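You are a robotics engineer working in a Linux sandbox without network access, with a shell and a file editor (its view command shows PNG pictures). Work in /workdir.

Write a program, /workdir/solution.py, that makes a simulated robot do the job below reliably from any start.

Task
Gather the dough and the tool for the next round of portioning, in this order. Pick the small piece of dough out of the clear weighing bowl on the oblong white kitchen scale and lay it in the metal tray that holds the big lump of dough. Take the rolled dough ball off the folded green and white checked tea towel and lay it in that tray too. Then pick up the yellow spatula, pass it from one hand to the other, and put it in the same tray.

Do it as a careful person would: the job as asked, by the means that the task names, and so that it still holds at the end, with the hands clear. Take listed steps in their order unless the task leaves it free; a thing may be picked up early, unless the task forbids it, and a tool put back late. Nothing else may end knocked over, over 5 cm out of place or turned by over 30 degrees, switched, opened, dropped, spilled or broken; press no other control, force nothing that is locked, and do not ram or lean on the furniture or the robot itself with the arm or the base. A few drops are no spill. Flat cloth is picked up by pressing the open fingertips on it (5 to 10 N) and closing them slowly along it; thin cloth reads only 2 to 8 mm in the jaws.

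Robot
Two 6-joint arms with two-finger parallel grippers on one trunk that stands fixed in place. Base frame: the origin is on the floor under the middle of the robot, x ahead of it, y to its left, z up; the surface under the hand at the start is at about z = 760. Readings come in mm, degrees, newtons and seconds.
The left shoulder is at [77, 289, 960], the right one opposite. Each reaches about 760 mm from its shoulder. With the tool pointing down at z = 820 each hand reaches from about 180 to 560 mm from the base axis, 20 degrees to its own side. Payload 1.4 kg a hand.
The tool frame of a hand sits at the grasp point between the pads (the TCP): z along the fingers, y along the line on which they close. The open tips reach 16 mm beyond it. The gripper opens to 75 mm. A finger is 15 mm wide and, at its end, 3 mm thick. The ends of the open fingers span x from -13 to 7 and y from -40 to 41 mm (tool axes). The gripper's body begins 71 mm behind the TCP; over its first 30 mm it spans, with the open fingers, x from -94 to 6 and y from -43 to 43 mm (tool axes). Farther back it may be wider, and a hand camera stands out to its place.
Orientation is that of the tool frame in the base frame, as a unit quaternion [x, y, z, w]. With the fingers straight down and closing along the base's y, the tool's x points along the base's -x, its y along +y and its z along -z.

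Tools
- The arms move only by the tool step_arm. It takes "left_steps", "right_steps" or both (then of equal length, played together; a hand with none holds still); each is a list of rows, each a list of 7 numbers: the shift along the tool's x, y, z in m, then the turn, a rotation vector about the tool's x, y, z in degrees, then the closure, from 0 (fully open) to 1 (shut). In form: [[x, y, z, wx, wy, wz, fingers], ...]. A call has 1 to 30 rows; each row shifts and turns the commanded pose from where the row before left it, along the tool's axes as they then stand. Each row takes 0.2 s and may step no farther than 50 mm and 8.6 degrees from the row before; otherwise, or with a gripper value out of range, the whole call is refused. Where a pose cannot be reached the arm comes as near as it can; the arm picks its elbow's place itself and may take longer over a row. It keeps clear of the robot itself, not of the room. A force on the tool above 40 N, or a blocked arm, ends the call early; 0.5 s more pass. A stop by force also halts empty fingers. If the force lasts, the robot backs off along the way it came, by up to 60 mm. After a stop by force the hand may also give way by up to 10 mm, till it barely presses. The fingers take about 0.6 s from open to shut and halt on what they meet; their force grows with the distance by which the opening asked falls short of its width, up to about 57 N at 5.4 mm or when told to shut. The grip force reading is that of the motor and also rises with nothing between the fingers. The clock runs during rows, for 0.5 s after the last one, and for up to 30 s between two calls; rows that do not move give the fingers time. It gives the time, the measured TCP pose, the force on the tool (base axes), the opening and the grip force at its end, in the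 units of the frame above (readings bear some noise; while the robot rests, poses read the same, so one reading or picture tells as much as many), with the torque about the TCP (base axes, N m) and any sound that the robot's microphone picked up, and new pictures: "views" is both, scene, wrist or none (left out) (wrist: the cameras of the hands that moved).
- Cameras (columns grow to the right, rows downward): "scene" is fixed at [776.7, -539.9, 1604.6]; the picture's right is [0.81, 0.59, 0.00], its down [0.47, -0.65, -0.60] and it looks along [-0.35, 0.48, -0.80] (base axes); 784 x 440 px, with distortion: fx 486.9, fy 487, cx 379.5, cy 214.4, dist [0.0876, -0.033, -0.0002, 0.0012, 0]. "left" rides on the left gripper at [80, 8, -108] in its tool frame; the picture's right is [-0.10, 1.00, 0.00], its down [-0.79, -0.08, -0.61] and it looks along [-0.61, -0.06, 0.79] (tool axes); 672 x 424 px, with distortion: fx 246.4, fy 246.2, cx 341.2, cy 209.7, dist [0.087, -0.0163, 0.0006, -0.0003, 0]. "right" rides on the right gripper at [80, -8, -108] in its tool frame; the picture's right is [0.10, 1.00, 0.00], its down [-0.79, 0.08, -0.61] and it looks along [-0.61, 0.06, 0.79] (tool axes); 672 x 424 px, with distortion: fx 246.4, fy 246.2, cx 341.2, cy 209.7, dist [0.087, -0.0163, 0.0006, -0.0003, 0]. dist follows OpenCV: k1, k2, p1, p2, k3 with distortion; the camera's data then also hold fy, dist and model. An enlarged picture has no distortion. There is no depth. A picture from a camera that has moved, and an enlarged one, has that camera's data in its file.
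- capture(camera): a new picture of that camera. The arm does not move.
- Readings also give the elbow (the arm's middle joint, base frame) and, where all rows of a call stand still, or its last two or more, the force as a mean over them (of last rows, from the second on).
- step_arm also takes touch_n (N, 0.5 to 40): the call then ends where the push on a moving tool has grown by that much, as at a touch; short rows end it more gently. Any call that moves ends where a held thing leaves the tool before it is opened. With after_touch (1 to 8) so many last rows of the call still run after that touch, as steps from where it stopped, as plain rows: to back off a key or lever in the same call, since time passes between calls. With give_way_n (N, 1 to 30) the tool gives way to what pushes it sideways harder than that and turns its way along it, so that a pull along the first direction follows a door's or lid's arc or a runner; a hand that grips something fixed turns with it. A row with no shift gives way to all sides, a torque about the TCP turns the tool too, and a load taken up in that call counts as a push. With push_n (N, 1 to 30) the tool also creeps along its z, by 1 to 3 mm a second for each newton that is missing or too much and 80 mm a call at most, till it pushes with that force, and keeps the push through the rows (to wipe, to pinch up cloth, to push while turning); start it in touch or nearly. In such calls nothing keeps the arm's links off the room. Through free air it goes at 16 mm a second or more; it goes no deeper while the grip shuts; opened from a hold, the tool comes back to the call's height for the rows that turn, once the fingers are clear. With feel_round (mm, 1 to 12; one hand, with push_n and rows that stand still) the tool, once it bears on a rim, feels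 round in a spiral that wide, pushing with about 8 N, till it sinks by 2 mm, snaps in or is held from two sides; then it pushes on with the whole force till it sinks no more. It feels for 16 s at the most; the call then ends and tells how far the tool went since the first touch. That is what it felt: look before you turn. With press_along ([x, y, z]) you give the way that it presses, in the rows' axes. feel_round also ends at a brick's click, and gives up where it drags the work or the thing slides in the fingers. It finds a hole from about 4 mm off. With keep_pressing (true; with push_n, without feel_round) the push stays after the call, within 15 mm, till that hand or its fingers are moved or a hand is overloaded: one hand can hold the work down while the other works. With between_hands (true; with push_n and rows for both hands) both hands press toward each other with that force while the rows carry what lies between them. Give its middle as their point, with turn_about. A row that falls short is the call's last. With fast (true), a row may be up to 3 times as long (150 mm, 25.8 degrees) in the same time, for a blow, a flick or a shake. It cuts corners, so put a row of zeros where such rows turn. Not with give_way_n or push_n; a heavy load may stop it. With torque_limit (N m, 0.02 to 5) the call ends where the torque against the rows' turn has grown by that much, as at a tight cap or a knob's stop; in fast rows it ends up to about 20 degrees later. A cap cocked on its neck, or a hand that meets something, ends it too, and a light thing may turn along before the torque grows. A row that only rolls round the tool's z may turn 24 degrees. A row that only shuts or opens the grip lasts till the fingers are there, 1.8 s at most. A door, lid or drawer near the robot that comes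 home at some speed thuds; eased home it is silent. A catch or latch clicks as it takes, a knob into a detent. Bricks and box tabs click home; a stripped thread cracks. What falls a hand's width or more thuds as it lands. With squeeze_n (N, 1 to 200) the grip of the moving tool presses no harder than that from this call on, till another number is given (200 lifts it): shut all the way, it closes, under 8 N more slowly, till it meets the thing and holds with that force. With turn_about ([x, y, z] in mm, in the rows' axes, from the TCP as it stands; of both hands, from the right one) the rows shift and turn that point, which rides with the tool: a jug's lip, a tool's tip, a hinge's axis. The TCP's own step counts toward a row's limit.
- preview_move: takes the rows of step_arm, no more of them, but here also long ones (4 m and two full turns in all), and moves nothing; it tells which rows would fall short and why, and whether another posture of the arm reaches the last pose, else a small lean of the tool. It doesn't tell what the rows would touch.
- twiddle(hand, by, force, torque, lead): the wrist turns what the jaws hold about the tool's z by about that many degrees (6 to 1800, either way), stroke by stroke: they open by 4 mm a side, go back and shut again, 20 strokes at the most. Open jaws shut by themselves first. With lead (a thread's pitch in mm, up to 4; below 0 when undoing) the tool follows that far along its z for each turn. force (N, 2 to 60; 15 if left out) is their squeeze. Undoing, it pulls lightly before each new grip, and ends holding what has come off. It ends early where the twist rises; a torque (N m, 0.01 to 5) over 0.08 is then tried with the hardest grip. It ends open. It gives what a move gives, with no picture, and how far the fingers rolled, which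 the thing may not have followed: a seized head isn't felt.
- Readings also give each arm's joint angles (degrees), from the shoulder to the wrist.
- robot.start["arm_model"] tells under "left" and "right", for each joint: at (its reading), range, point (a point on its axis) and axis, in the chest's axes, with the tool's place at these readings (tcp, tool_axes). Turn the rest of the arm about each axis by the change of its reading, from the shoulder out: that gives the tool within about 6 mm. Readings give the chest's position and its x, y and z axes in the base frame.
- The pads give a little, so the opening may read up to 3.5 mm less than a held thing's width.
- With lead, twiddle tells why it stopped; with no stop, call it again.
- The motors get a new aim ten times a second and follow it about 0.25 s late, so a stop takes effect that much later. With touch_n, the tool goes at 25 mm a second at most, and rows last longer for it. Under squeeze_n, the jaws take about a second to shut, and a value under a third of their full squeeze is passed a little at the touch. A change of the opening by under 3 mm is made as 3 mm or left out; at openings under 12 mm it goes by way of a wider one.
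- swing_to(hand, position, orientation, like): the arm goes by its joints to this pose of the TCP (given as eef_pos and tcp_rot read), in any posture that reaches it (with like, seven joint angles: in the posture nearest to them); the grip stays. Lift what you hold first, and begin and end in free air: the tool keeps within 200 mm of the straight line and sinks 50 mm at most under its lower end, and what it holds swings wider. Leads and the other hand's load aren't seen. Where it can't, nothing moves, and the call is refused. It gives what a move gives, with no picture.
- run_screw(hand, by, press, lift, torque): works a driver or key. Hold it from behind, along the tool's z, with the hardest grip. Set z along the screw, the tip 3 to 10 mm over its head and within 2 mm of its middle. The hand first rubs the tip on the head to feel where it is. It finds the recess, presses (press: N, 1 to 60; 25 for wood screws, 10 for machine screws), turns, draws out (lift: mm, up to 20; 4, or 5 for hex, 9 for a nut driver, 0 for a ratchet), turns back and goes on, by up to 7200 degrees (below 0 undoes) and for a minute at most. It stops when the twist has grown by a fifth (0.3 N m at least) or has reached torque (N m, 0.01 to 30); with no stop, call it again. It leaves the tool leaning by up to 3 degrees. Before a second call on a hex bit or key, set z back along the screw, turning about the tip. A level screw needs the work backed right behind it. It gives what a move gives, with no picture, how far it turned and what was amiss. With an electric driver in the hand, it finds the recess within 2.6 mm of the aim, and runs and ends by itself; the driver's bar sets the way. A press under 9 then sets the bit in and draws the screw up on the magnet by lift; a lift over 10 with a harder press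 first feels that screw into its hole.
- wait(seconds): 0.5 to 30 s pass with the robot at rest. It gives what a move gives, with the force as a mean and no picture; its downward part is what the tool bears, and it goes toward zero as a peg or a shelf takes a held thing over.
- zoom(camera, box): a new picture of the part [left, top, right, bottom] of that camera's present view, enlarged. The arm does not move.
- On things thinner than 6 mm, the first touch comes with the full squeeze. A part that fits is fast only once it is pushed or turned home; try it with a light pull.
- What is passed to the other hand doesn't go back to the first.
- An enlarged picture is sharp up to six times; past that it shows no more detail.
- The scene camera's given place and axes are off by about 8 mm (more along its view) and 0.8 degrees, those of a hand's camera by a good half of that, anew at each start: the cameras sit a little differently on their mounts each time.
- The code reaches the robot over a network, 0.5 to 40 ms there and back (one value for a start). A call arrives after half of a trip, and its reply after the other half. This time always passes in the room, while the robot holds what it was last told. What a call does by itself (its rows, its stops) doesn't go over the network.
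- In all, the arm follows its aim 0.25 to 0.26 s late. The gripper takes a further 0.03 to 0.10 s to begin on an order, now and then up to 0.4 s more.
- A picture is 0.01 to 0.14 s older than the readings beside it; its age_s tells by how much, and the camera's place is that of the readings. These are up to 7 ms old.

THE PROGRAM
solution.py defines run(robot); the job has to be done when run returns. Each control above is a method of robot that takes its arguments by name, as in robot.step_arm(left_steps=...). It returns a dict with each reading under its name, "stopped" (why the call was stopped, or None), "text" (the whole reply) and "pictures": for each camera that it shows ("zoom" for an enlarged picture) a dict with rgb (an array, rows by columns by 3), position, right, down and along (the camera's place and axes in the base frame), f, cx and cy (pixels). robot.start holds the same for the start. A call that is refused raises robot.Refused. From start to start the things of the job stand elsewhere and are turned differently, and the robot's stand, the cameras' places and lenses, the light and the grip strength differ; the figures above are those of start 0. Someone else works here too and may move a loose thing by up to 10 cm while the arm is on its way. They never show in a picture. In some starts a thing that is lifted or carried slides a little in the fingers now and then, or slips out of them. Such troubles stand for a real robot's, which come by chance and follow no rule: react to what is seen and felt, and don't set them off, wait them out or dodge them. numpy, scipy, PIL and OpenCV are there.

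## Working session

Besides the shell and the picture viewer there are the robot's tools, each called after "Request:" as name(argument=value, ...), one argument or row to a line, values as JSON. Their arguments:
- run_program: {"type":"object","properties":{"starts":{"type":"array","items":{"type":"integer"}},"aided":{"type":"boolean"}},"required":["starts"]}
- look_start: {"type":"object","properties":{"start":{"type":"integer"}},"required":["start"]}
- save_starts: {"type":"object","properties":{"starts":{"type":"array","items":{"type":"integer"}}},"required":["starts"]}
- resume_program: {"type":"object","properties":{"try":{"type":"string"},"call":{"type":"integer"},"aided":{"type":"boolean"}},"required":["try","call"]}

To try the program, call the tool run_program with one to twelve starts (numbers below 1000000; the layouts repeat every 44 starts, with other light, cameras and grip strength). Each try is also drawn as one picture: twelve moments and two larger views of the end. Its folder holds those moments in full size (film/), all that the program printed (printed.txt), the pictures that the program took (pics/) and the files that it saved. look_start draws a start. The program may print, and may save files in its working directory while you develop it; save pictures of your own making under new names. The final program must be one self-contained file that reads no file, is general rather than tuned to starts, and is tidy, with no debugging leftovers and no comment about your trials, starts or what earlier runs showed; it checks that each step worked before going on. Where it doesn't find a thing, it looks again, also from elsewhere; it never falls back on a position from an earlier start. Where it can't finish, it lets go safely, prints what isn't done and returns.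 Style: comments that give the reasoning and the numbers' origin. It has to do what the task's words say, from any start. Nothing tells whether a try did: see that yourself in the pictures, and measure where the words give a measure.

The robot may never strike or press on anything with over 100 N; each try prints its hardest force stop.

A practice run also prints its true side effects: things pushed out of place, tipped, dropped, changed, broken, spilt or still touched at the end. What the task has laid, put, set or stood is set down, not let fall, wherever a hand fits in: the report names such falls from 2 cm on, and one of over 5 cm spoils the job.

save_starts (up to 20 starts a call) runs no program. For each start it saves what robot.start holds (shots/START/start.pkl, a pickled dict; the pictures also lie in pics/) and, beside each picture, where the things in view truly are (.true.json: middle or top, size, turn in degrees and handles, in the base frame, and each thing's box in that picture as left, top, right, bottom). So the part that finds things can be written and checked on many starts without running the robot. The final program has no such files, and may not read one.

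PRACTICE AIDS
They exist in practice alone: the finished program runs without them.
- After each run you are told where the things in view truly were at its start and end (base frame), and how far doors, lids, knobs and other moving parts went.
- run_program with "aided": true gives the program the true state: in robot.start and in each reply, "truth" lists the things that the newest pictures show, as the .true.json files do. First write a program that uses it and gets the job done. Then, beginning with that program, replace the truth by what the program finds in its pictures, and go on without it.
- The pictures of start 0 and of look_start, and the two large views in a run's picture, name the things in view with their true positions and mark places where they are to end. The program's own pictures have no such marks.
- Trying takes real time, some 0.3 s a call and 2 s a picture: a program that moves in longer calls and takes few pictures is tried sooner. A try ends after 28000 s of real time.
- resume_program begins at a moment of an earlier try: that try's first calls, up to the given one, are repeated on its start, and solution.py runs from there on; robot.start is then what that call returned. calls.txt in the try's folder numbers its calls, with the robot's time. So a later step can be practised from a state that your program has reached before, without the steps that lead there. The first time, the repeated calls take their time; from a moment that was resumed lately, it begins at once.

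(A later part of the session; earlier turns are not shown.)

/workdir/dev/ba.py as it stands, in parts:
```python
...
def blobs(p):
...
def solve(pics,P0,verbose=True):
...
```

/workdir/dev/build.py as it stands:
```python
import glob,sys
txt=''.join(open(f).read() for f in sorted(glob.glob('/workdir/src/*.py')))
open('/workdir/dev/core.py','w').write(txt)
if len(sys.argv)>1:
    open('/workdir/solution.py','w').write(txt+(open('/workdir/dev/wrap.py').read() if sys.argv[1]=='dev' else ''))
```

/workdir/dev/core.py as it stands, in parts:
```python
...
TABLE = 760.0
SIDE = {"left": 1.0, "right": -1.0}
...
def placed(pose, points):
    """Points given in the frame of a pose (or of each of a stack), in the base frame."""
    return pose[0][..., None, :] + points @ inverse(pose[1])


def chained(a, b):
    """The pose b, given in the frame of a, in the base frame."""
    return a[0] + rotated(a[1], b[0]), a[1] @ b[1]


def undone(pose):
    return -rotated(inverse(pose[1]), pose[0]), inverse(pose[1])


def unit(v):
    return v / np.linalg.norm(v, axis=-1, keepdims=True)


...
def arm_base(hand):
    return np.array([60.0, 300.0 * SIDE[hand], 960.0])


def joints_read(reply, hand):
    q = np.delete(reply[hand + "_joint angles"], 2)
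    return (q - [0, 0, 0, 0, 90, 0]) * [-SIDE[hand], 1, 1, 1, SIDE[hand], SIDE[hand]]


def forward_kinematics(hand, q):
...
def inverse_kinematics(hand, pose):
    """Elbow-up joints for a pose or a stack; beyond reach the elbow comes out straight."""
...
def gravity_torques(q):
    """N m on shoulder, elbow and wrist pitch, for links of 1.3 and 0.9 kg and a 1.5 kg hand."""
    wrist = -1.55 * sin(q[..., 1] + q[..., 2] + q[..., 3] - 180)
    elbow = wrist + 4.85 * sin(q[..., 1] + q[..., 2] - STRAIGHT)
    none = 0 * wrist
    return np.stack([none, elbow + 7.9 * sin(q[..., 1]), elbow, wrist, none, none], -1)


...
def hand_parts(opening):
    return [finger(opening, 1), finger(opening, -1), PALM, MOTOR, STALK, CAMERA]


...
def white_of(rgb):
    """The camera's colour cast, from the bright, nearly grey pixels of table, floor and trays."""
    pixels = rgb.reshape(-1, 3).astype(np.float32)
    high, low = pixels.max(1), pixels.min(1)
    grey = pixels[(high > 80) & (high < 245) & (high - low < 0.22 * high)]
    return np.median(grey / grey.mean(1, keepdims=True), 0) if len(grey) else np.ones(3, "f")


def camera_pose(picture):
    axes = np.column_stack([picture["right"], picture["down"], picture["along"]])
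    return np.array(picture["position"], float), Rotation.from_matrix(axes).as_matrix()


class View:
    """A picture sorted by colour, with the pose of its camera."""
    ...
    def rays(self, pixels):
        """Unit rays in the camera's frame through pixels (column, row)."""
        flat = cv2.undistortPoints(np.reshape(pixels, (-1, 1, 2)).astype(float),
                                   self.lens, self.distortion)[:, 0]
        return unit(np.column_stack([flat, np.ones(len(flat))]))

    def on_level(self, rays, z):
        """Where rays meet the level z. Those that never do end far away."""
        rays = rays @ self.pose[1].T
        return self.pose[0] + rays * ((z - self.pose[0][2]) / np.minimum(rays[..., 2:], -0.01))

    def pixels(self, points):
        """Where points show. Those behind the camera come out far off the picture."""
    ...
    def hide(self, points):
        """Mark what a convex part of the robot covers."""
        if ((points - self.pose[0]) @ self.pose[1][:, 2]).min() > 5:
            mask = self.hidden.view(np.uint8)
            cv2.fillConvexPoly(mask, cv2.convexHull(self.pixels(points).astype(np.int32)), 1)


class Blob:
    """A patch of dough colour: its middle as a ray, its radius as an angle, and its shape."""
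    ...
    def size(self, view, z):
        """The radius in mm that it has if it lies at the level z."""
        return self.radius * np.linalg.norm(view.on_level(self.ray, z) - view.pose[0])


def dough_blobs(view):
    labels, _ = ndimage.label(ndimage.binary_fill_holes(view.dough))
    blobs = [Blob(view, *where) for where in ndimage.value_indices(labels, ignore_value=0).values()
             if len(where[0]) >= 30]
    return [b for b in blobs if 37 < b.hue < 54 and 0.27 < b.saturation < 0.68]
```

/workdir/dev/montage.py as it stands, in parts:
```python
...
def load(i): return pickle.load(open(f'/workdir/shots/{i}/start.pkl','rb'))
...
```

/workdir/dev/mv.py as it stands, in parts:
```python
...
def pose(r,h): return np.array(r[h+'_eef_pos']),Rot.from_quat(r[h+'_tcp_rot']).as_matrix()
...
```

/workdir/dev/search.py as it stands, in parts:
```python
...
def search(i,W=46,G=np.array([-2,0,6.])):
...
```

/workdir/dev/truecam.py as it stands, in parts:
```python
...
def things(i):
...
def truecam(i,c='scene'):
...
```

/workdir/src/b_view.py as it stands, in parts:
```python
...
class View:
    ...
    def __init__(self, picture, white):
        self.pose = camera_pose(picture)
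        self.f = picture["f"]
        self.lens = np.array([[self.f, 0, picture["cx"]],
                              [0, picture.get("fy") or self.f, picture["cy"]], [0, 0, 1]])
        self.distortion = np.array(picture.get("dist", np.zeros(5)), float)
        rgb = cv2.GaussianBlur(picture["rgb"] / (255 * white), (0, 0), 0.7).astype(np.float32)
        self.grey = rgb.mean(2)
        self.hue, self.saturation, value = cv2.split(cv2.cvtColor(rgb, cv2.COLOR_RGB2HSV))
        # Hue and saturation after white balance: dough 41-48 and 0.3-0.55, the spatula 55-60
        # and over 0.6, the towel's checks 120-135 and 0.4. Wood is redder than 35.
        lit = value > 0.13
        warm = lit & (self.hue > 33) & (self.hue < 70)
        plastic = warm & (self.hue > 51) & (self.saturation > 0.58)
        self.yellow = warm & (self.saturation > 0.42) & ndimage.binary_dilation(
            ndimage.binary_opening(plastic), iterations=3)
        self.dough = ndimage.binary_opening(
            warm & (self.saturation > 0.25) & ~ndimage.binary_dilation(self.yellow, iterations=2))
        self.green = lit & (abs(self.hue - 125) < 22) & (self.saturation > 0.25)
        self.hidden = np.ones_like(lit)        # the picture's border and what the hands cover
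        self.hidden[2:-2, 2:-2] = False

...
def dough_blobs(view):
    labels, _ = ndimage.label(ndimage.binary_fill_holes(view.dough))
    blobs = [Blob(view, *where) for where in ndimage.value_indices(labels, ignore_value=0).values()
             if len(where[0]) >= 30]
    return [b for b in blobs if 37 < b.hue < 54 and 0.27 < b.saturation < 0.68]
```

```bash
cd /workdir; python - <<'E'
f='src/b_view.py'; s=open(f).read()
a=s.index('        # Hue and saturation after white'); b=s.index('        self.hidden = np.ones_like')
s=s[:a]+'''        # After white balance dough has a hue of 42-50, the spatula 56-62, the towel's checks
        # 120-135, and wood under 35. Saturation varies with glare and behind the bowl's wall,
        # so a patch ends where it has lost about half of its own; table and floor stay under 0.17.
        lit = value > 0.13
        warmth = self.saturation * (lit & (self.hue > 35) & (self.hue < 70))
        warm = warmth > np.maximum(0.17, 0.55 * ndimage.maximum_filter(warmth, 7))
        lemon = cv2.GaussianBlur(warmth ** 2 * (self.hue - 53.5), (0, 0), 2) > 0
        self.yellow = warm & lemon & (warmth > 0.25)
        self.dough = ndimage.binary_opening(warm & ~lemon, np.ones((3, 3)))
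        self.green = lit & (abs(self.hue - 125) < 22) & (self.saturation > 0.25)
'''+s[b:]
s=s.replace("37 < b.hue < 54 and 0.27 < b.saturation < 0.68","40 < b.hue < 52 and 0.24 < b.saturation < 0.58")
open(f,'w').write(s)
E
python dev/build.py; python dev/t_blob.py | cut -c1-170
```

```text
[316.86 105.49 979.56] [316.8, 105.7, 979.5] [ 0.  0. -0.  0.  0.  0.]
[ 297.07 -149.16  999.95] [297.2, -149.1, 1000.2] [ 0.  0.  0. -0.  0. -0.]
2596
0 26 [ 0.02 -0.   14.57  1.72  1.03 44.75  0.47] [-2.    0.51 13.34  1.19  1.01 46.24  0.46] [(49, 45, 0.48), (36, 45, 0.39), (24, 44, 0.47)] 0.2
1 13 [ 0.78 -0.65 12.8   1.59  1.03 45.2   0.46] [-0.86 -2.42 13.27  1.1   1.   47.38  0.46] [(48, 45, 0.47), (18, 44, 0.48), (17, 44, 0.48)] 0.18
2 26 [ 0.85 -0.46 14.61  1.65  1.01 45.36  0.47] [-1.24 -0.28 13.55  1.16  1.01 46.62  0.47] [(49, 45, 0.49), (38, 45, 0.41), (24, 44, 0.48)] 0.13
3 34 [-0.88  0.17 14.41  1.68  1.05 44.47  0.46] [-0.95  0.57 13.15  1.17  1.01 46.95  0.45] [(48, 44, 0.49), (22, 44, 0.47), (15, 44, 0.46)] 0.14
4 33 [-0.48 -0.37 14.37  1.67  1.03 45.14  0.44] [-2.4  -0.56 13.16  1.09  1.01 48.02  0.43] [(48, 45, 0.47), (24, 45, 0.45), (15, 45, 0.44)] 0.13
5 22 [-0.59 -0.25 14.91  1.67  1.04 45.18  0.45] [-0.36  0.33 13.61  1.14  1.01 46.6   0.44] [(50, 45, 0.47), (41, 45, 0.42), (24, 45, 0.47)] 0.14
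6 15 [ -2.53 -11.39   7.88   2.61   1.02  44.51   0.38] [-0.49 -1.86 13.17  1.07  1.   46.53  0.47] [(46, 45, 0.48), (18, 45, 0.48), (18, 44, 0.48)] 0.13
7 28 [ 0.07 -0.33 14.39  1.67  1.02 45.02  0.45] [-2.41  1.1  13.64  1.2   1.   46.62  0.45] [(49, 45, 0.48), (29, 45, 0.37), (23, 45, 0.47)] 0.12
8 14 [ 1.02  0.6  13.96  1.55  1.02 45.1   0.46] [ 0.33 -1.18 13.7   1.14  1.   47.    0.46] [(48, 45, 0.49), (20, 45, 0.48), (18, 45, 0.48)] 0.24
9 33 [-1.11  0.24 14.93  1.64  1.04 45.16  0.46] [-2.55  0.17 13.33  1.17  1.01 47.38  0.46] [(49, 45, 0.48), (23, 45, 0.46), (15, 45, 0.46)] 0.17
10 13 [ 0.25  0.35 14.1   1.58  1.03 45.28  0.47] [-0.26 -1.19 13.44  1.08  1.   47.17  0.47] [(48, 45, 0.49), (18, 45, 0.48), (18, 45, 0.49)] 0.13
11 14 [ 1.25  0.99 14.31  1.6   1.03 45.03  0.47] [-0.17 -1.89 13.58  1.1   1.   46.89  0.46] [(49, 45, 0.49), (18, 45, 0.48), (18, 45, 0.48)] 0.13
12 19 [ 0.06  0.53 14.67  1.63  1.04 45.07  0.47] [-0.9   0.72 13.58  1.13  1.02 46.39  0.47] [(57, 44, 0.41), (50, 45, 0.48), (23, 45, 0.47)] 0.14
13 22 [ 0.68  0.03 15.06  1.61  1.03 45.2   0.47] [-1.14 -0.34 13.4   1.1   1.01 46.61  0.47] [(50, 45, 0.42), (50, 45, 0.47), (23, 45, 0.48)] 0.14
14 33 [-0.56  0.39 14.56  1.67  1.05 45.05  0.44] [-2.29  0.01 13.29  1.11  1.01 47.31  0.43] [(49, 45, 0.46), (23, 45, 0.44), (15, 45, 0.44)] 0.18
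15 13 [-0.53 -1.16 12.46  1.4   1.02 44.91  0.49] [-0.45 -0.97 13.22  1.04  1.   46.22  0.49] [(47, 45, 0.49), (19, 44, 0.49), (17, 44, 0.5)] 0.13
16 17 [ 0.86  0.29 15.06  1.62  1.02 44.8   0.48] [-0.41  2.33 14.25  1.13  1.02 46.14  0.48] [(51, 44, 0.43), (50, 45, 0.47), (25, 44, 0.48)] 0.13
17 13 [-2.1  -5.48 11.21  1.74  1.02 45.4   0.46] [ 0.17 -1.53 13.27  1.07  1.   47.02  0.48] [(47, 45, 0.49), (19, 45, 0.47), (18, 45, 0.48)] 0.15
18 12 [-0.32  1.2  13.45  1.47  1.02 43.93  0.47] [-1.09  1.46 13.8   1.02  1.01 46.6   0.47] [(69, 44, 0.41), (55, 44, 0.47), (47, 48, 0.46)] 0.23
19 16 [ 0.76 -0.16 15.11  1.64  1.04 45.12  0.47] [-1.45  0.9  13.71  1.11  1.01 46.36  0.47] [(57, 45, 0.44), (50, 45, 0.48), (23, 45, 0.48)] 0.26
20 18 [ 1.58  0.61 14.08  1.55  1.01 44.54  0.48] [ 0.12 -1.23 13.45  1.12  1.   46.75  0.47] [(49, 44, 0.5), (20, 44, 0.49), (18, 44, 0.49)] 0.12
21 23 [-0.28 -0.28 14.74  1.66  1.04 45.15  0.47] [-1.89  0.53 13.27  1.17  1.01 46.88  0.46] [(49, 45, 0.48), (38, 45, 0.41), (22, 45, 0.48)] 0.13
22 12 [-0.03 -0.46 13.61  1.52  1.04 45.21  0.47] [-0.32 -1.42 13.53  1.09  1.   47.15  0.47] [(48, 45, 0.49), (19, 45, 0.5), (18, 45, 0.49)] 0.13
23 14 [-0.14 -0.78 13.43  1.54  1.03 44.31  0.48] [-0.57 -1.22 13.28  1.09  1.   46.77  0.48] [(48, 45, 0.49), (18, 44, 0.49), (18, 44, 0.49)] 0.12
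24 14 [ 0.59 -1.74 13.02  1.66  1.04 45.13  0.46] [ 0.16 -2.   13.63  1.09  1.   47.47  0.46] [(48, 45, 0.49), (23, 45, 0.47), (18, 45, 0.48)] 0.12
25 10 [ 0.69 -0.53 14.9   1.54  1.06 45.16  0.47] [-2.18  0.54 13.54  1.07  1.01 47.27  0.48] [(65, 44, 0.45), (52, 45, 0.47), (22, 45, 0.48)] 0.13
26 19 [ 3.14 -3.98 12.97  2.05  1.01 44.61  0.46] [ 1.12 -1.02 13.85  1.1   1.   46.97  0.46] [(47, 45, 0.5), (24, 45, 0.48), (18, 44, 0.48)] 0.15
27 9 [ 0.18 -0.36 15.01  1.6   1.03 44.89  0.48] [-0.35 -0.43 13.67  1.06  1.02 46.58  0.48] [(65, 44, 0.45), (50, 45, 0.47), (22, 45, 0.49)] 0.22
28 13 [ 0.73  1.64 14.04  1.52  1.04 44.98  0.49] [-0.71 -0.58 13.62  1.11  1.   47.52  0.48] [(49, 45, 0.5), (21, 45, 0.48), (18, 44, 0.49)] 0.15
29 20 [ 0.05 -0.35 14.87  1.61  1.03 45.05  0.48] [-1.24  0.57 13.31  1.06  1.01 46.85  0.48] [(52, 45, 0.44), (49, 45, 0.48), (22, 45, 0.5)] 0.14
30 17 [ 2.27  0.43 14.5   1.64  1.01 45.3   0.48] [ 0.7  -1.07 13.79  1.09  1.   47.03  0.48] [(48, 45, 0.51), (25, 45, 0.49), (24, 45, 0.46)] 0.14
31 14 [ 1.19  2.03 14.04  1.5   1.03 45.51  0.46] [-0.16 -0.77 13.27  1.11  1.   47.12  0.46] [(49, 45, 0.48), (18, 45, 0.47), (18, 45, 0.47)] 0.13
32 15 [ 1.46 -0.71 15.26  1.62  1.03 44.92  0.48] [-1.57 -0.57 13.49  1.06  1.01 46.52  0.48] [(51, 44, 0.43), (50, 45, 0.49), (26, 45, 0.47)] 0.14
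33 32 [ 0.24  1.32 14.44  1.66  1.02 45.16  0.45] [-0.4   1.08 13.23  1.14  1.01 46.92  0.44] [(49, 45, 0.46), (24, 45, 0.46), (22, 45, 0.28)] 0.15
34 11 [ 2.07 -0.34 14.56  1.61  1.02 45.08  0.48] [ 0.47  3.13 14.14  1.09  1.   46.68  0.47] [(50, 45, 0.48), (48, 44, 0.43), (42, 44, 0.42)] 0.14
35 15 [ 0.69 -1.1  13.34  1.59  1.03 44.84  0.47] [-0.05 -1.83 13.71  1.1   1.   46.92  0.48] [(48, 45, 0.49), (18, 45, 0.49), (18, 45, 0.49)] 0.18
36 9 [ 0.74  1.06 14.51  1.56  1.02 44.38  0.47] [-0.63 -0.68 13.55  1.09  1.01 46.56  0.47] [(65, 44, 0.43), (49, 44, 0.47), (27, 47, 0.51)] 0.23
37 33 [-0.97  0.09 14.6   1.62  1.04 44.97  0.44] [-2.25  0.14 13.49  1.12  1.01 47.23  0.43] [(48, 45, 0.47), (23, 45, 0.45), (15, 45, 0.44)] 0.13
38 15 [ 0.75  0.13 15.15  1.6   1.02 44.93  0.47] [-0.86 -0.25 13.3   1.06  1.01 46.81  0.48] [(50, 44, 0.43), (49, 45, 0.47), (25, 44, 0.46)] 0.12
39 17 [ 1.11 -0.3  13.19  1.46  1.02 44.69  0.47] [-2.78  0.19 14.54  1.11  1.   46.72  0.44] [(47, 45, 0.47), (20, 45, 0.47), (17, 44, 0.47)] 0.13
```

View /workdir/dev/m1.png

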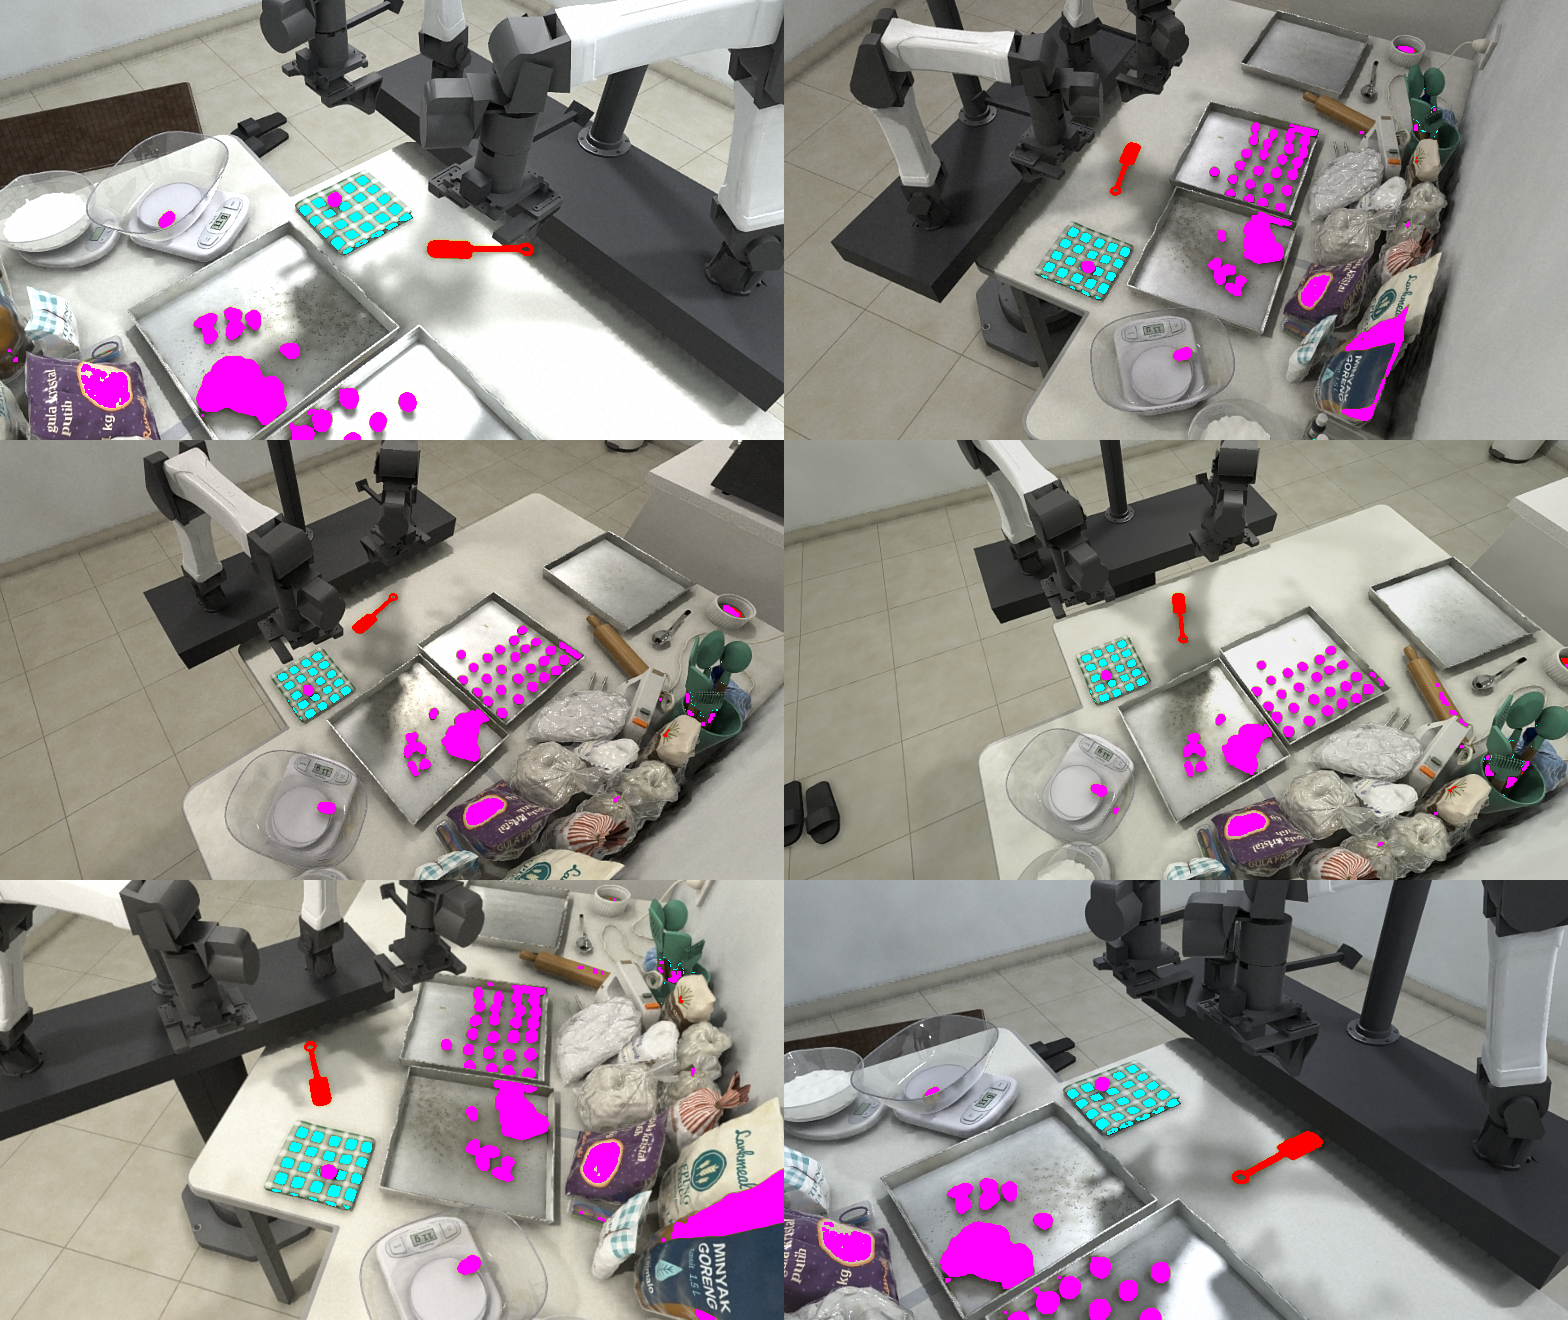

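```bash
cd /workdir; python - <<'E'
import sys; sys.path.insert(0,'/workdir/dev')
from core import *
import pickle,json
from truecam import things,truecam
np.set_printoptions(precision=0,suppress=True,linewidth=190)
ims=[]
for i in (6,17,26,15):
    p=truecam(i); v=View(p,white_of(p['rgb'])); u=v.pixels(np.array(things(i)['dough piece']['centre'])).astype(int)
    ims.append(cv2.resize(p['rgb'][u[1]-30:u[1]+30,u[0]-30:u[0]+30,::-1],None,fx=6,fy=6,interpolation=cv2.INTER_CUBIC))
    if i==6: print(v.saturation[u[1]-10:u[1]+10,u[0]]*100,v.hue[u[1]-10:u[1]+10,u[0]])
cv2.imwrite('dev/m1.png',np.hstack(ims))
E
ls runs/005_start1/pics runs/004_start6/pics | head -60
```

```text
[ 5.  2.  8. 22. 36. 45. 49. 46. 39. 29. 20. 15. 15. 16. 16. 16. 15. 15. 13.  9.] [240. 260.  36.  43.  45.  46.  46.  45.  45.  43.  42.  39.  38.  39.  40.  40.  40.  39.  40.  41.]
runs/004_start6/pics:
000_left.json
000_left.png
000_right.json
000_right.png
000_scene.json
000_scene.png
002_right.json
002_right.png
005_right.json
005_right.png
008_right.json
008_right.png
012_right.json
012_right.png
015_right.json
015_right.png
018_right.json
018_right.png
022_right.json
022_right.png
025_right.json
025_right.png
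029_right.json
029_right.png
032_right.json
032_right.png
035_right.json
035_right.png
039_right.json
039_right.png
042_right.json
042_right.png
046_right.json
046_right.png
049_right.json
049_right.png
052_right.json
052_right.png
056_right.json
056_right.png
059_right.json
059_right.png
063_right.json
063_right.png
066_right.json
066_right.png

runs/005_start1/pics:
000_left.json
000_left.png
000_right.json
000_right.png
000_scene.json
000_scene.png
008_zoom.json
008_zoom.png
009_left.json
009_left.png
012_zoom.json
```

View /workdir/dev/m1.png

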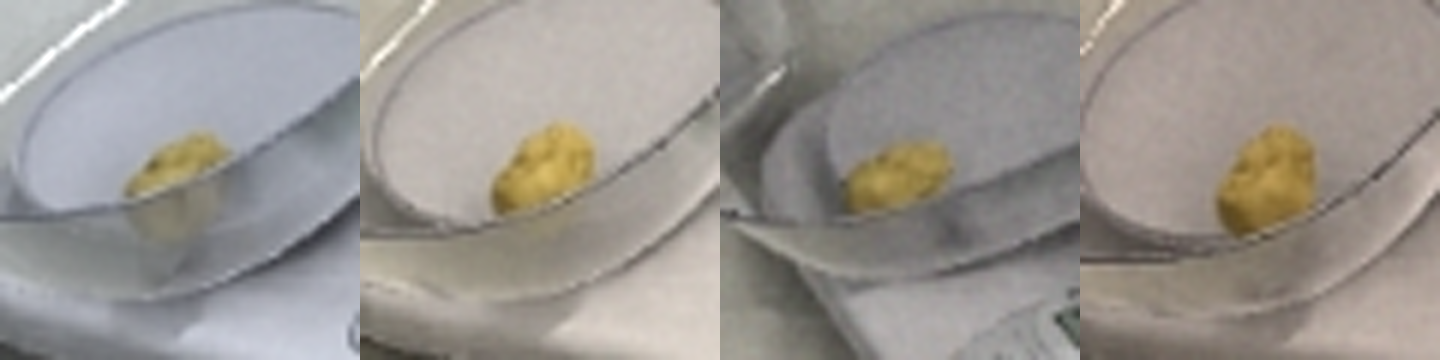

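```bash
cd /workdir; cat > src/c_calib.py <<'E'

# ---------------------------------------------------------------- calibration
# A hand lies some degrees and up to 20 mm from where it is read, and the cameras sit askew.
# A Kalman filter estimates these errors together with the places of the bits of dough, which
# serve as landmarks: every picture that shows some of them improves both.

DOUGH_MIDDLE = 12.0                    # a ball's or piece's middle above what it lies on
TRAY_FLOOR = TABLE + 2
GATE = 14.0                            # 99.9 % of the chi-square distribution in two dimensions

# Standard deviations. A camera's turn (3) and shift (3) on its mount come first in both.
SCENE_ERRORS = np.array([0.55] * 3 + [6.0] * 3)
ARM_ERRORS = np.array([0.35] * 3 + [3.0] * 3
                      + [1.0, 1.0, 1.0, 3.5, 3.5, 3.5]      # joint offsets
                      + [0.0, 0.05, 0.2, 0.2, 0.0, 0.0]     # give, degrees per N m
                      + [0.5, 0.5, 0.0, 10.0, 6.0, 6.0])    # turn and shift of the arm's base
MOUNT, OFFSETS, GIVE, BASE = slice(0, 6), slice(6, 12), slice(12, 18), slice(18, 24)
USUAL_GIVE = np.array([0.0, 0.04, 0.6, 0.25, 0.0, 0.0])
PLAY = np.array([0.13] * 3 + [0.5] * 3)        # how far the gears let a hand stray at one reading
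# What the model leaves out, as a drift for each 100 degrees that the joints travel.
DRIFT = np.r_[np.zeros(6), [0.05] * 3, [0.2] * 3, np.zeros(9), [0.7] * 3]


def small_pose(errors):
    return errors[3:], Rotation.from_rotvec(errors[:3], degrees=True).as_matrix()


def bearings(rays):
    """Two numbers for a ray that stay close to angles in radians all over a wide picture."""
    return 2 * rays[..., :2] / (1 + rays[..., 2:])


def bearings_of(points, camera):
    return bearings(unit((points - camera[0]) @ camera[1]))


def pair_up(expected, cov, seen, allowed):
    """The likeliest pairing of expected bearings (n, 2; covariance cov) with seen ones (m, 2).

    The balls lie in a grid, so the nearest is often the wrong one. Each plausible first pair is
    therefore tried; it narrows down the others, which are then added, the best first.
    """
    n = len(expected)

    def gains(mean, cov, free):
        blocks = cov.reshape(n, 2, n, 2)[range(n), :, range(n)]
        off = seen[None] - mean[:, None]
        chi2 = np.einsum("nmi,nij,nmj->nm", off, np.linalg.inv(blocks + 1e-12 * np.eye(2)), off)
        # The log odds against a stray blob, of which there may be 30 to the steradian.
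        odds = -0.5 * (chi2 + np.linalg.slogdet(blocks)[1][:, None]) - np.log(2 * np.pi * 30)
        return np.where(free & (chi2 < GATE), odds, -np.inf)

    first = gains(expected, cov, allowed)
    best, tried = (-np.inf, []), set()
    for pair in map(tuple, np.argwhere(first > -np.inf)):
        if pair in tried:
            continue
        mean, left, free, odds, score, pairs = expected, cov, allowed.copy(), first, 0.0, []
        while not pairs or odds[pair] > 0:
            mark, blob = pair
            rows = slice(2 * mark, 2 * mark + 2)
            gain = left[:, rows] @ np.linalg.inv(left[rows, rows])
            mean = mean + (gain @ (seen[blob] - mean[mark])).reshape(n, 2)
            left = left - gain @ left[rows]
            free[mark], free[:, blob] = False, False
            score += odds[pair]
            pairs.append(pair)
            odds = gains(mean, left, free)
            pair = np.unravel_index(odds.argmax(), odds.shape)
        tried.update(pairs)
        best = max(best, (score, pairs))
    return best[1] if best[0] > 0 else []


class Calibration:
    def __init__(self, start):
        self.part = {"scene": slice(0, 6), "left": slice(6, 30), "right": slice(30, 54)}
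        self.state = np.zeros(54)
        self.cov = np.diag(np.r_[SCENE_ERRORS, ARM_ERRORS, ARM_ERRORS] ** 2)
        self.joints = {hand: joints_read(start, hand) for hand in SIDE}
        self.mount = {name: camera_pose(picture) for name, picture in start["pictures"].items()}
        for hand, q in self.joints.items():
            self.mount[hand] = chained(undone(forward_kinematics(hand, q)), self.mount[hand])
        self.sizes, self.blurs = [], []        # each landmark's radius, and how ill-defined it is

    @property
    def marks(self):
        return self.state[54:].reshape(-1, 3)

    @staticmethod
    def base_error(hand, errors):
        shift, rot = small_pose(errors[BASE])
        return shift + arm_base(hand) - rot @ arm_base(hand), rot

    @staticmethod
    def joint_error(q, errors):
        return errors[OFFSETS] + (USUAL_GIVE + errors[GIVE]) * gravity_torques(q)

    def true_pose(self, hand, q, errors=None):
        """Where the hand really is when its joints read q."""
        errors = self.state[self.part[hand]] if errors is None else errors
        return chained(self.base_error(hand, errors),
                       forward_kinematics(hand, q + self.joint_error(q, errors)))

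    def joints_for(self, hand, pose):
        """What the joints read when the hand is really at a pose (or each of a stack)."""
        errors = self.state[self.part[hand]]
        true = inverse_kinematics(hand, chained(undone(self.base_error(hand, errors)), pose))
        return true - self.joint_error(true - self.joint_error(true, errors), errors)

    def camera_on(self, name, errors=None):
        """A camera's pose on the hand, or in the room for the scene camera."""
        errors = self.state[self.part[name]] if errors is None else errors
        return chained(self.mount[name], small_pose(errors[MOUNT]))

    def camera(self, name, errors=None):
        if name == "scene":
            return self.camera_on(name, errors)
        return chained(self.true_pose(name, self.joints[name], errors),
                       self.camera_on(name, errors))

    def moved(self, hand, q):
        part = np.arange(54)[self.part[hand]]
        self.cov[part, part] += DRIFT ** 2 * np.linalg.norm(q - self.joints[hand]) / 100
        self.joints[hand] = q

    def add_mark(self, place, height_error, blob):
        """A new landmark of which only the height is known yet; returns its number."""
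        self.state = np.r_[self.state, place]
        self.cov = np.pad(self.cov, (0, 3))
        self.cov[-3:, -3:] = np.diag([50.0, 50.0, height_error]) ** 2
        self.sizes.append(blob.size)
        self.blurs.append(0.4 if blob.slimness < 1.2 else 1.2)
        return len(self.sizes) - 1

    def linearised(self, name, predict, state):
        """What predict(errors, landmarks) gives at a state, and its Jacobian."""
        part = self.part[name]
        errors, marks, step = state[part], state[54:].reshape(-1, 3), 1e-3
        value = predict(errors, marks)
        jacobian = np.zeros((len(value), 2, len(state)))
        for i, nudge in enumerate(step * np.eye(len(errors))):
            jacobian[..., part.start + i] = predict(errors + nudge, marks) - value
        return value, jacobian / step

    def correct(self, jacobian, cov, surprise):
        """The Kalman step: the new state and covariance."""
        gain = np.linalg.solve(cov, jacobian @ self.cov).T
        return self.state + gain @ surprise, self.cov - gain @ cov @ gain.T

    def sight(self, name, blobs, usable, pairs=None):
        """Take in a picture's blobs, paired as given or as is likeliest; returns the pairs."""
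        seen = bearings(np.array([b.ray for b in blobs]))
        part, state, fixed = self.part[name], self.state, pairs
        for _ in range(3):     # linearise anew: an arm's first picture may be 8 degrees off
            errors, marks = state[part], state[54:].reshape(-1, 3)
            camera, n = self.camera(name, errors), len(marks)
            expected = bearings_of(marks, camera)
            jacobian = np.zeros((n, 2, len(state)))
            for i, nudge in enumerate(1e-3 * np.eye(len(errors))):
                jacobian[..., part.start + i] = bearings_of(
                    marks, self.camera(name, errors + nudge)) - expected
            for i, nudge in enumerate(1e-3 * np.eye(3)):
                jacobian[range(n), :, 54 + 3 * np.arange(n) + i] = bearings_of(
                    marks + nudge, camera) - expected
            jacobian = jacobian.reshape(2 * n, -1) / 1e-3
            ranges = np.linalg.norm(marks - camera[0], axis=1)
            play = jacobian[:, part][:, MOUNT] * (PLAY * (name != "scene"))
            # A blob's middle is good to 0.4 px of a hand's camera, 0.0016 rad.
            noise = np.repeat((self.blurs / ranges) ** 2 + (0.0008 if name == "scene" else 0.0016) ** 2, 2)
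            cov = jacobian @ self.cov @ jacobian.T + play @ play.T + np.diag(noise)
            expected = expected + (jacobian @ (self.state - state)).reshape(n, 2)
            if fixed is None:
                ratio = np.outer(ranges / self.sizes, [b.radius for b in blobs])
                pairs = pair_up(expected, cov, seen, usable[:, None] & (abs(np.log(ratio)) < 0.22))
            if not pairs:
                return {}
            which, blob = np.array(pairs).T
            rows = (2 * which[:, None] + [0, 1]).ravel()
            state, new_cov = self.correct(jacobian[rows], cov[np.ix_(rows, rows)],
                                          (seen[blob] - expected[which]).ravel())
        self.state, self.cov = state, new_cov
        return {mark: blobs[i] for mark, i in pairs}

E
python dev/build.py; cat > dev/t_cal.py <<'E'
import sys; sys.path.insert(0,'/workdir/dev')
from core import *
import core,pickle,re,time
np.set_printoptions(precision=1,suppress=True,linewidth=190)
def take(cal,name,pic,white,r,learn=True):
    v=View(pic,white); v.pose=cal.camera(name)
    for h in SIDE:
        for part in hand_parts(75): v.hide(placed(cal.true_pose(h,cal.joints[h]),part))
    B=[b for b in dough_blobs(v) if not b.cut and b.slimness<1.8 and b.fullness>0.96]
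    got={}
    if B and len(cal.marks): got=cal.sight(name,B,((cal.marks-v.pose[0])@v.pose[1])[:,2]>30)
    v.pose=cal.camera(name)
    if learn and (len(got)>=3 or name=='scene'):
        P=np.array([v.on_level(b.ray,773) for b in B]); pairs=[]
        for i,b in enumerate(B):
            s=Blob.size(b,v,773)
            if b in got.values() or not 11<s<17 or b.slimness>1.25: continue
            if len(cal.marks) and np.linalg.norm(np.cross(cal.marks-v.pose[0],v.pose[1]@b.ray),axis=1).min()<20: continue
            near=(np.linalg.norm(P-P[i],axis=1)<100).sum()>=3
            b.size=s; pairs.append((cal.add_mark(P[i] if near else v.on_level(b.ray,786),1.2 if near else 20,b),i))
        if pairs: cal.sight(name,B,None,pairs)
    return len(B),len(got)
for st in (19,31,24):
    s=pickle.load(open(f'/workdir/shots/{st}/start.pkl','rb'))
    W={c:white_of(p['rgb']) for c,p in s['pictures'].items()}
    cal=Calibration(s); take(cal,'scene',s['pictures']['scene'],W['scene'],s)
    print('start',st,len(cal.marks))
    for h in ('right','left'):
        f=f'runs/006_start{st}/log_{h}.pkl'; L=pickle.load(open(f,'rb')); R,C=pickle.load(open(f+'.ba','rb'))
        cnt=np.array(re.search(r'\[(.*)\]',open(f'dev/ba_{st}_{h}.txt').readline()).group(1).split(),int)
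        def err(k):
            c=chained(cal.true_pose(h,joints_read(L[k][1],h)),cal.camera_on(h))
            a=placed(c,np.array([[0,0,135.]]))[0]-(C[k]+R[k][:,2]*135)
            return np.r_[a,Rotation.from_matrix(c[1]@R[k].T).as_rotvec(degrees=True)]
        good=[k for k in range(len(L)) if cnt[k]>=30]
        def summary():
            E=np.array([err(k) for k in good]); return 'mean',E.mean(0),'sd',E.std(0)
        print(h,'prior',*summary())
        for k in [-1,2,6,9,12,4,11]:
            t=time.time()
            if k<0: cal.moved(h,joints_read(s,h)); n=take(cal,h,s['pictures'][h],W[h],s)
            elif k<len(L): cal.moved(h,joints_read(L[k][1],h)); n=take(cal,h,L[k][2]['pictures'][h],W[h],L[k][1])
            print('  ',k,n,len(cal.marks),*summary(),round(time.time()-t,2))
E
python dev/t_cal.py
```

```text
start 19 6
right prior mean [-10.7  -5.4 -19.3  -2.1   4.7   0.9] sd [1.5 1.8 4.8 0.8 0.4 0.1]
   -1 (4, 3) 7 mean [ 27.7   5.3 -13.1   0.4  -2.4  -0. ] sd [2.2 2.9 2.8 0.4 0.2 0.3] 0.17
   2 (1, 0) 7 mean [ 27.7   5.3 -13.1   0.4  -2.4  -0. ] sd [2.2 2.9 2.8 0.4 0.2 0.3] 0.08
   6 (5, 3) 8 mean [28.1  5.1 -9.3  0.3 -1.6 -0.5] sd [2.1 1.8 2.  0.3 0.3 0.3] 0.11
   9 (9, 4) 10 mean [ 28.7   3.6 -10.2   0.2  -1.6  -0.3] sd [1.7 1.6 1.7 0.3 0.3 0.3] 0.11
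   12 (1, 0) 10 mean [ 28.7   3.6 -10.2   0.2  -1.6  -0.3] sd [1.7 1.6 1.7 0.3 0.3 0.3] 0.08
   4 (1, 0) 10 mean [ 28.7   3.6 -10.2   0.2  -1.6  -0.3] sd [1.7 1.6 1.7 0.3 0.3 0.3] 0.08
   11 (5, 3) 10 mean [25.6  5.5 -4.6  0.6 -1.5 -0.1] sd [1.7 1.5 1.9 0.3 0.3 0.2] 0.1
left prior mean [ -6.5  -3.5 -15.9   2.4  -0.5  -6.9] sd [2.1 3.3 2.1 1.4 0.7 0.8]
   -1 (3, 0) 10 mean [ -6.5  -3.5 -15.9   2.4  -0.5  -6.9] sd [2.1 3.3 2.1 1.4 0.7 0.8] 0.12
   2 (7, 2) 10 mean [-18.4 -14.2 -12.8   1.6  -0.3 -10.2] sd [2.4 3.3 1.9 2.  1.  0.7] 0.13
   6 (9, 1) 10 mean [-18.7 -14.9 -14.8   2.7   0.7  -9.5] sd [1.6 2.6 2.3 1.8 0.8 0.8] 0.12
   9 (6, 0) 10 mean [-18.7 -14.9 -14.8   2.7   0.7  -9.5] sd [1.6 2.6 2.3 1.8 0.8 0.8] 0.08
   12 (7, 0) 10 mean [-18.7 -14.9 -14.8   2.7   0.7  -9.5] sd [1.6 2.6 2.3 1.8 0.8 0.8] 0.08
   4 (2, 0) 10 mean [-18.7 -14.9 -14.8   2.7   0.7  -9.5] sd [1.6 2.6 2.3 1.8 0.8 0.8] 0.07
   11 (4, 0) 10 mean [-18.7 -14.9 -14.8   2.7   0.7  -9.5] sd [1.6 2.6 2.3 1.8 0.8 0.8] 0.08
start 31 5
right prior mean [-14.6  -0.4  -4.6   0.2  -0.5  -0.8] sd [2.  2.5 1.3 0.4 0.3 0.3]
   -1 (7, 3) 9 mean [-9.9  2.1 -2.3  0.9 -1.4 -0.1] sd [1.9 2.8 0.9 0.4 0.2 0.3] 0.17
   2 (1, 0) 9 mean [-9.9  2.1 -2.3  0.9 -1.4 -0.1] sd [1.9 2.8 0.9 0.4 0.2 0.3] 0.1
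   6 (4, 4) 9 mean [-12.8  -1.4   2.7   1.2  -0.5  -0.6] sd [1.7 2.4 1.2 0.3 0.2 0.2] 0.09
   9 (9, 5) 10 mean [-8.  -4.8  2.7  0.8 -0.9 -0.3] sd [2.  2.9 1.1 0.4 0.3 0.3] 0.1
   12 (1, 0) 10 mean [-8.  -4.8  2.7  0.8 -0.9 -0.3] sd [2.  2.9 1.1 0.4 0.3 0.3] 0.07
   4 (1, 0) 10 mean [-8.  -4.8  2.7  0.8 -0.9 -0.3] sd [2.  2.9 1.1 0.4 0.3 0.3] 0.08
   11 (3, 1) 10 mean [-7.9 -4.7  4.3  0.7 -0.8 -0.4] sd [1.8 2.8 1.1 0.4 0.3 0.3] 0.1
left prior mean [-13.5   0.9  -7.7  -3.    0.6   3.9] sd [1.9 2.1 0.8 0.7 0.4 0.7]
   -1 (4, 0) 10 mean [-13.5   0.9  -7.7  -3.    0.6   3.9] sd [1.9 2.1 0.8 0.7 0.4 0.7] 0.15
   2 (6, 4) 11 mean [-9.   6.6  0.4 -0.6 -1.2 -0.3] sd [2.1 2.  1.4 0.3 0.1 0.2] 0.18
   6 (8, 4) 12 mean [-10.5   4.8   2.1   0.   -0.5  -0.1] sd [1.7 1.1 0.8 0.1 0.1 0.2] 0.15
   9 (3, 2) 12 mean [-9.8  5.   2.2 -0.2 -0.7 -0.2] sd [1.6 1.2 0.8 0.2 0.1 0.2] 0.1
   12 (7, 4) 13 mean [-10.8   3.7   4.3   0.   -0.4  -0. ] sd [1.3 1.  0.8 0.1 0.1 0.2] 0.11
   4 (1, 1) 13 mean [-11.4   4.1   4.1   0.   -0.2  -0. ] sd [1.2 1.  0.8 0.1 0.1 0.2] 0.09
   11 (3, 2) 13 mean [-10.5   2.5   3.5  -0.3  -0.3   0. ] sd [1.2 1.  0.9 0.2 0.1 0.2] 0.09
start 24 5
right prior mean [ -9.8   8.1 -15.7   2.6  -0.9   0.1] sd [3.2 4.4 3.4 0.3 0.3 0.3]
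   -1 (8, 3) 9 mean [ -3.9   6.2 -13.8   2.1  -1.7   0.6] sd [3.  4.8 3.8 0.4 0.3 0.1] 0.11
   2 (1, 0) 9 mean [ -3.9   6.2 -13.8   2.1  -1.7   0.6] sd [3.  4.8 3.8 0.4 0.3 0.1] 0.07
   6 (3, 3) 9 mean [-5.6  3.5 -7.8  2.1 -0.9  0.4] sd [2.8 4.1 3.1 0.3 0.3 0.2] 0.1
   9 (7, 4) 10 mean [ -6.    1.1 -10.6   2.2  -0.4   0.5] sd [2.7 3.6 2.4 0.4 0.3 0.2] 0.11
   12 (3, 1) 10 mean [-7.4  1.  -7.1  2.1 -0.1  0.3] sd [2.2 3.3 1.8 0.3 0.3 0.3] 0.08
   4 (1, 0) 10 mean [-7.4  1.  -7.1  2.1 -0.1  0.3] sd [2.2 3.3 1.8 0.3 0.3 0.3] 0.07
   11 (5, 3) 11 mean [-8.1  1.  -4.2  2.   0.1  0.1] sd [2.1 3.1 1.6 0.2 0.3 0.3] 0.1
left prior mean [ -7.9  12.5 -22.    0.7   7.1   0.2] sd [2.2 3.7 5.6 0.9 0.2 0.6]
   -1 (4, 0) 11 mean [ -7.9  12.5 -22.    0.7   7.1   0.2] sd [2.2 3.7 5.6 0.9 0.2 0.6] 0.13
   2 (8, 5) 13 mean [-1.9  4.3  1.6  1.4  1.8 -0. ] sd [1.6 2.6 1.6 0.3 0.3 0.2] 0.1
   6 (9, 5) 14 mean [-2.1  4.5  1.2  0.6  1.1 -0.2] sd [1.3 2.3 1.4 0.2 0.2 0.1] 0.1
   9 (2, 2) 14 mean [-2.3  5.8  0.6  0.7  1.1 -0.3] sd [1.3 2.1 1.3 0.2 0.2 0.1] 0.09
   12 (5, 4) 14 mean [-1.1  6.3 -1.   0.1  0.2 -0.4] sd [1.2 1.4 1.4 0.3 0.1 0.1] 0.11
   4 (4, 4) 14 mean [-1.9  6.5 -1.6  0.2  0.1 -0.6] sd [1.2 1.4 1.3 0.2 0.2 0.1] 0.1
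   11 (3, 1) 14 mean [-2.3  5.5 -1.4  0.1  0.2 -0.5] sd [1.1 1.4 1.2 0.2 0.1 0.1] 0.09
```

```bash
cd /workdir; python - <<'E'
import sys; sys.path.insert(0,'/workdir/dev')
from core import *
import pickle
s=pickle.load(open('shots/19/start.pkl','rb')); cal=Calibration(s); ims=[]
for h,k in (('right',6),('right',9),('right',4),('left',2),('left',9),('left',12)):
    L=pickle.load(open(f'runs/006_start19/log_{h}.pkl','rb')); p=L[k][2]['pictures'][h]; v=View(p,white_of(s['pictures'][h]['rgb']))
    cal.moved(h,joints_read(L[k][1],h)); v.pose=cal.camera(h)
    for part in hand_parts(75): v.hide(placed(cal.true_pose(h,cal.joints[h]),part))
    im=p['rgb'].copy(); e=lambda m: m&~ndimage.binary_erosion(m)
    im[e(v.dough)]=(255,0,255); im[e(v.hidden)]=(0,255,0); ims.append(im[...,::-1])
cv2.imwrite('dev/m1.png',np.vstack([np.hstack(ims[i:i+2]) for i in (0,2,4)]))
E
```

```text
(no output)
```

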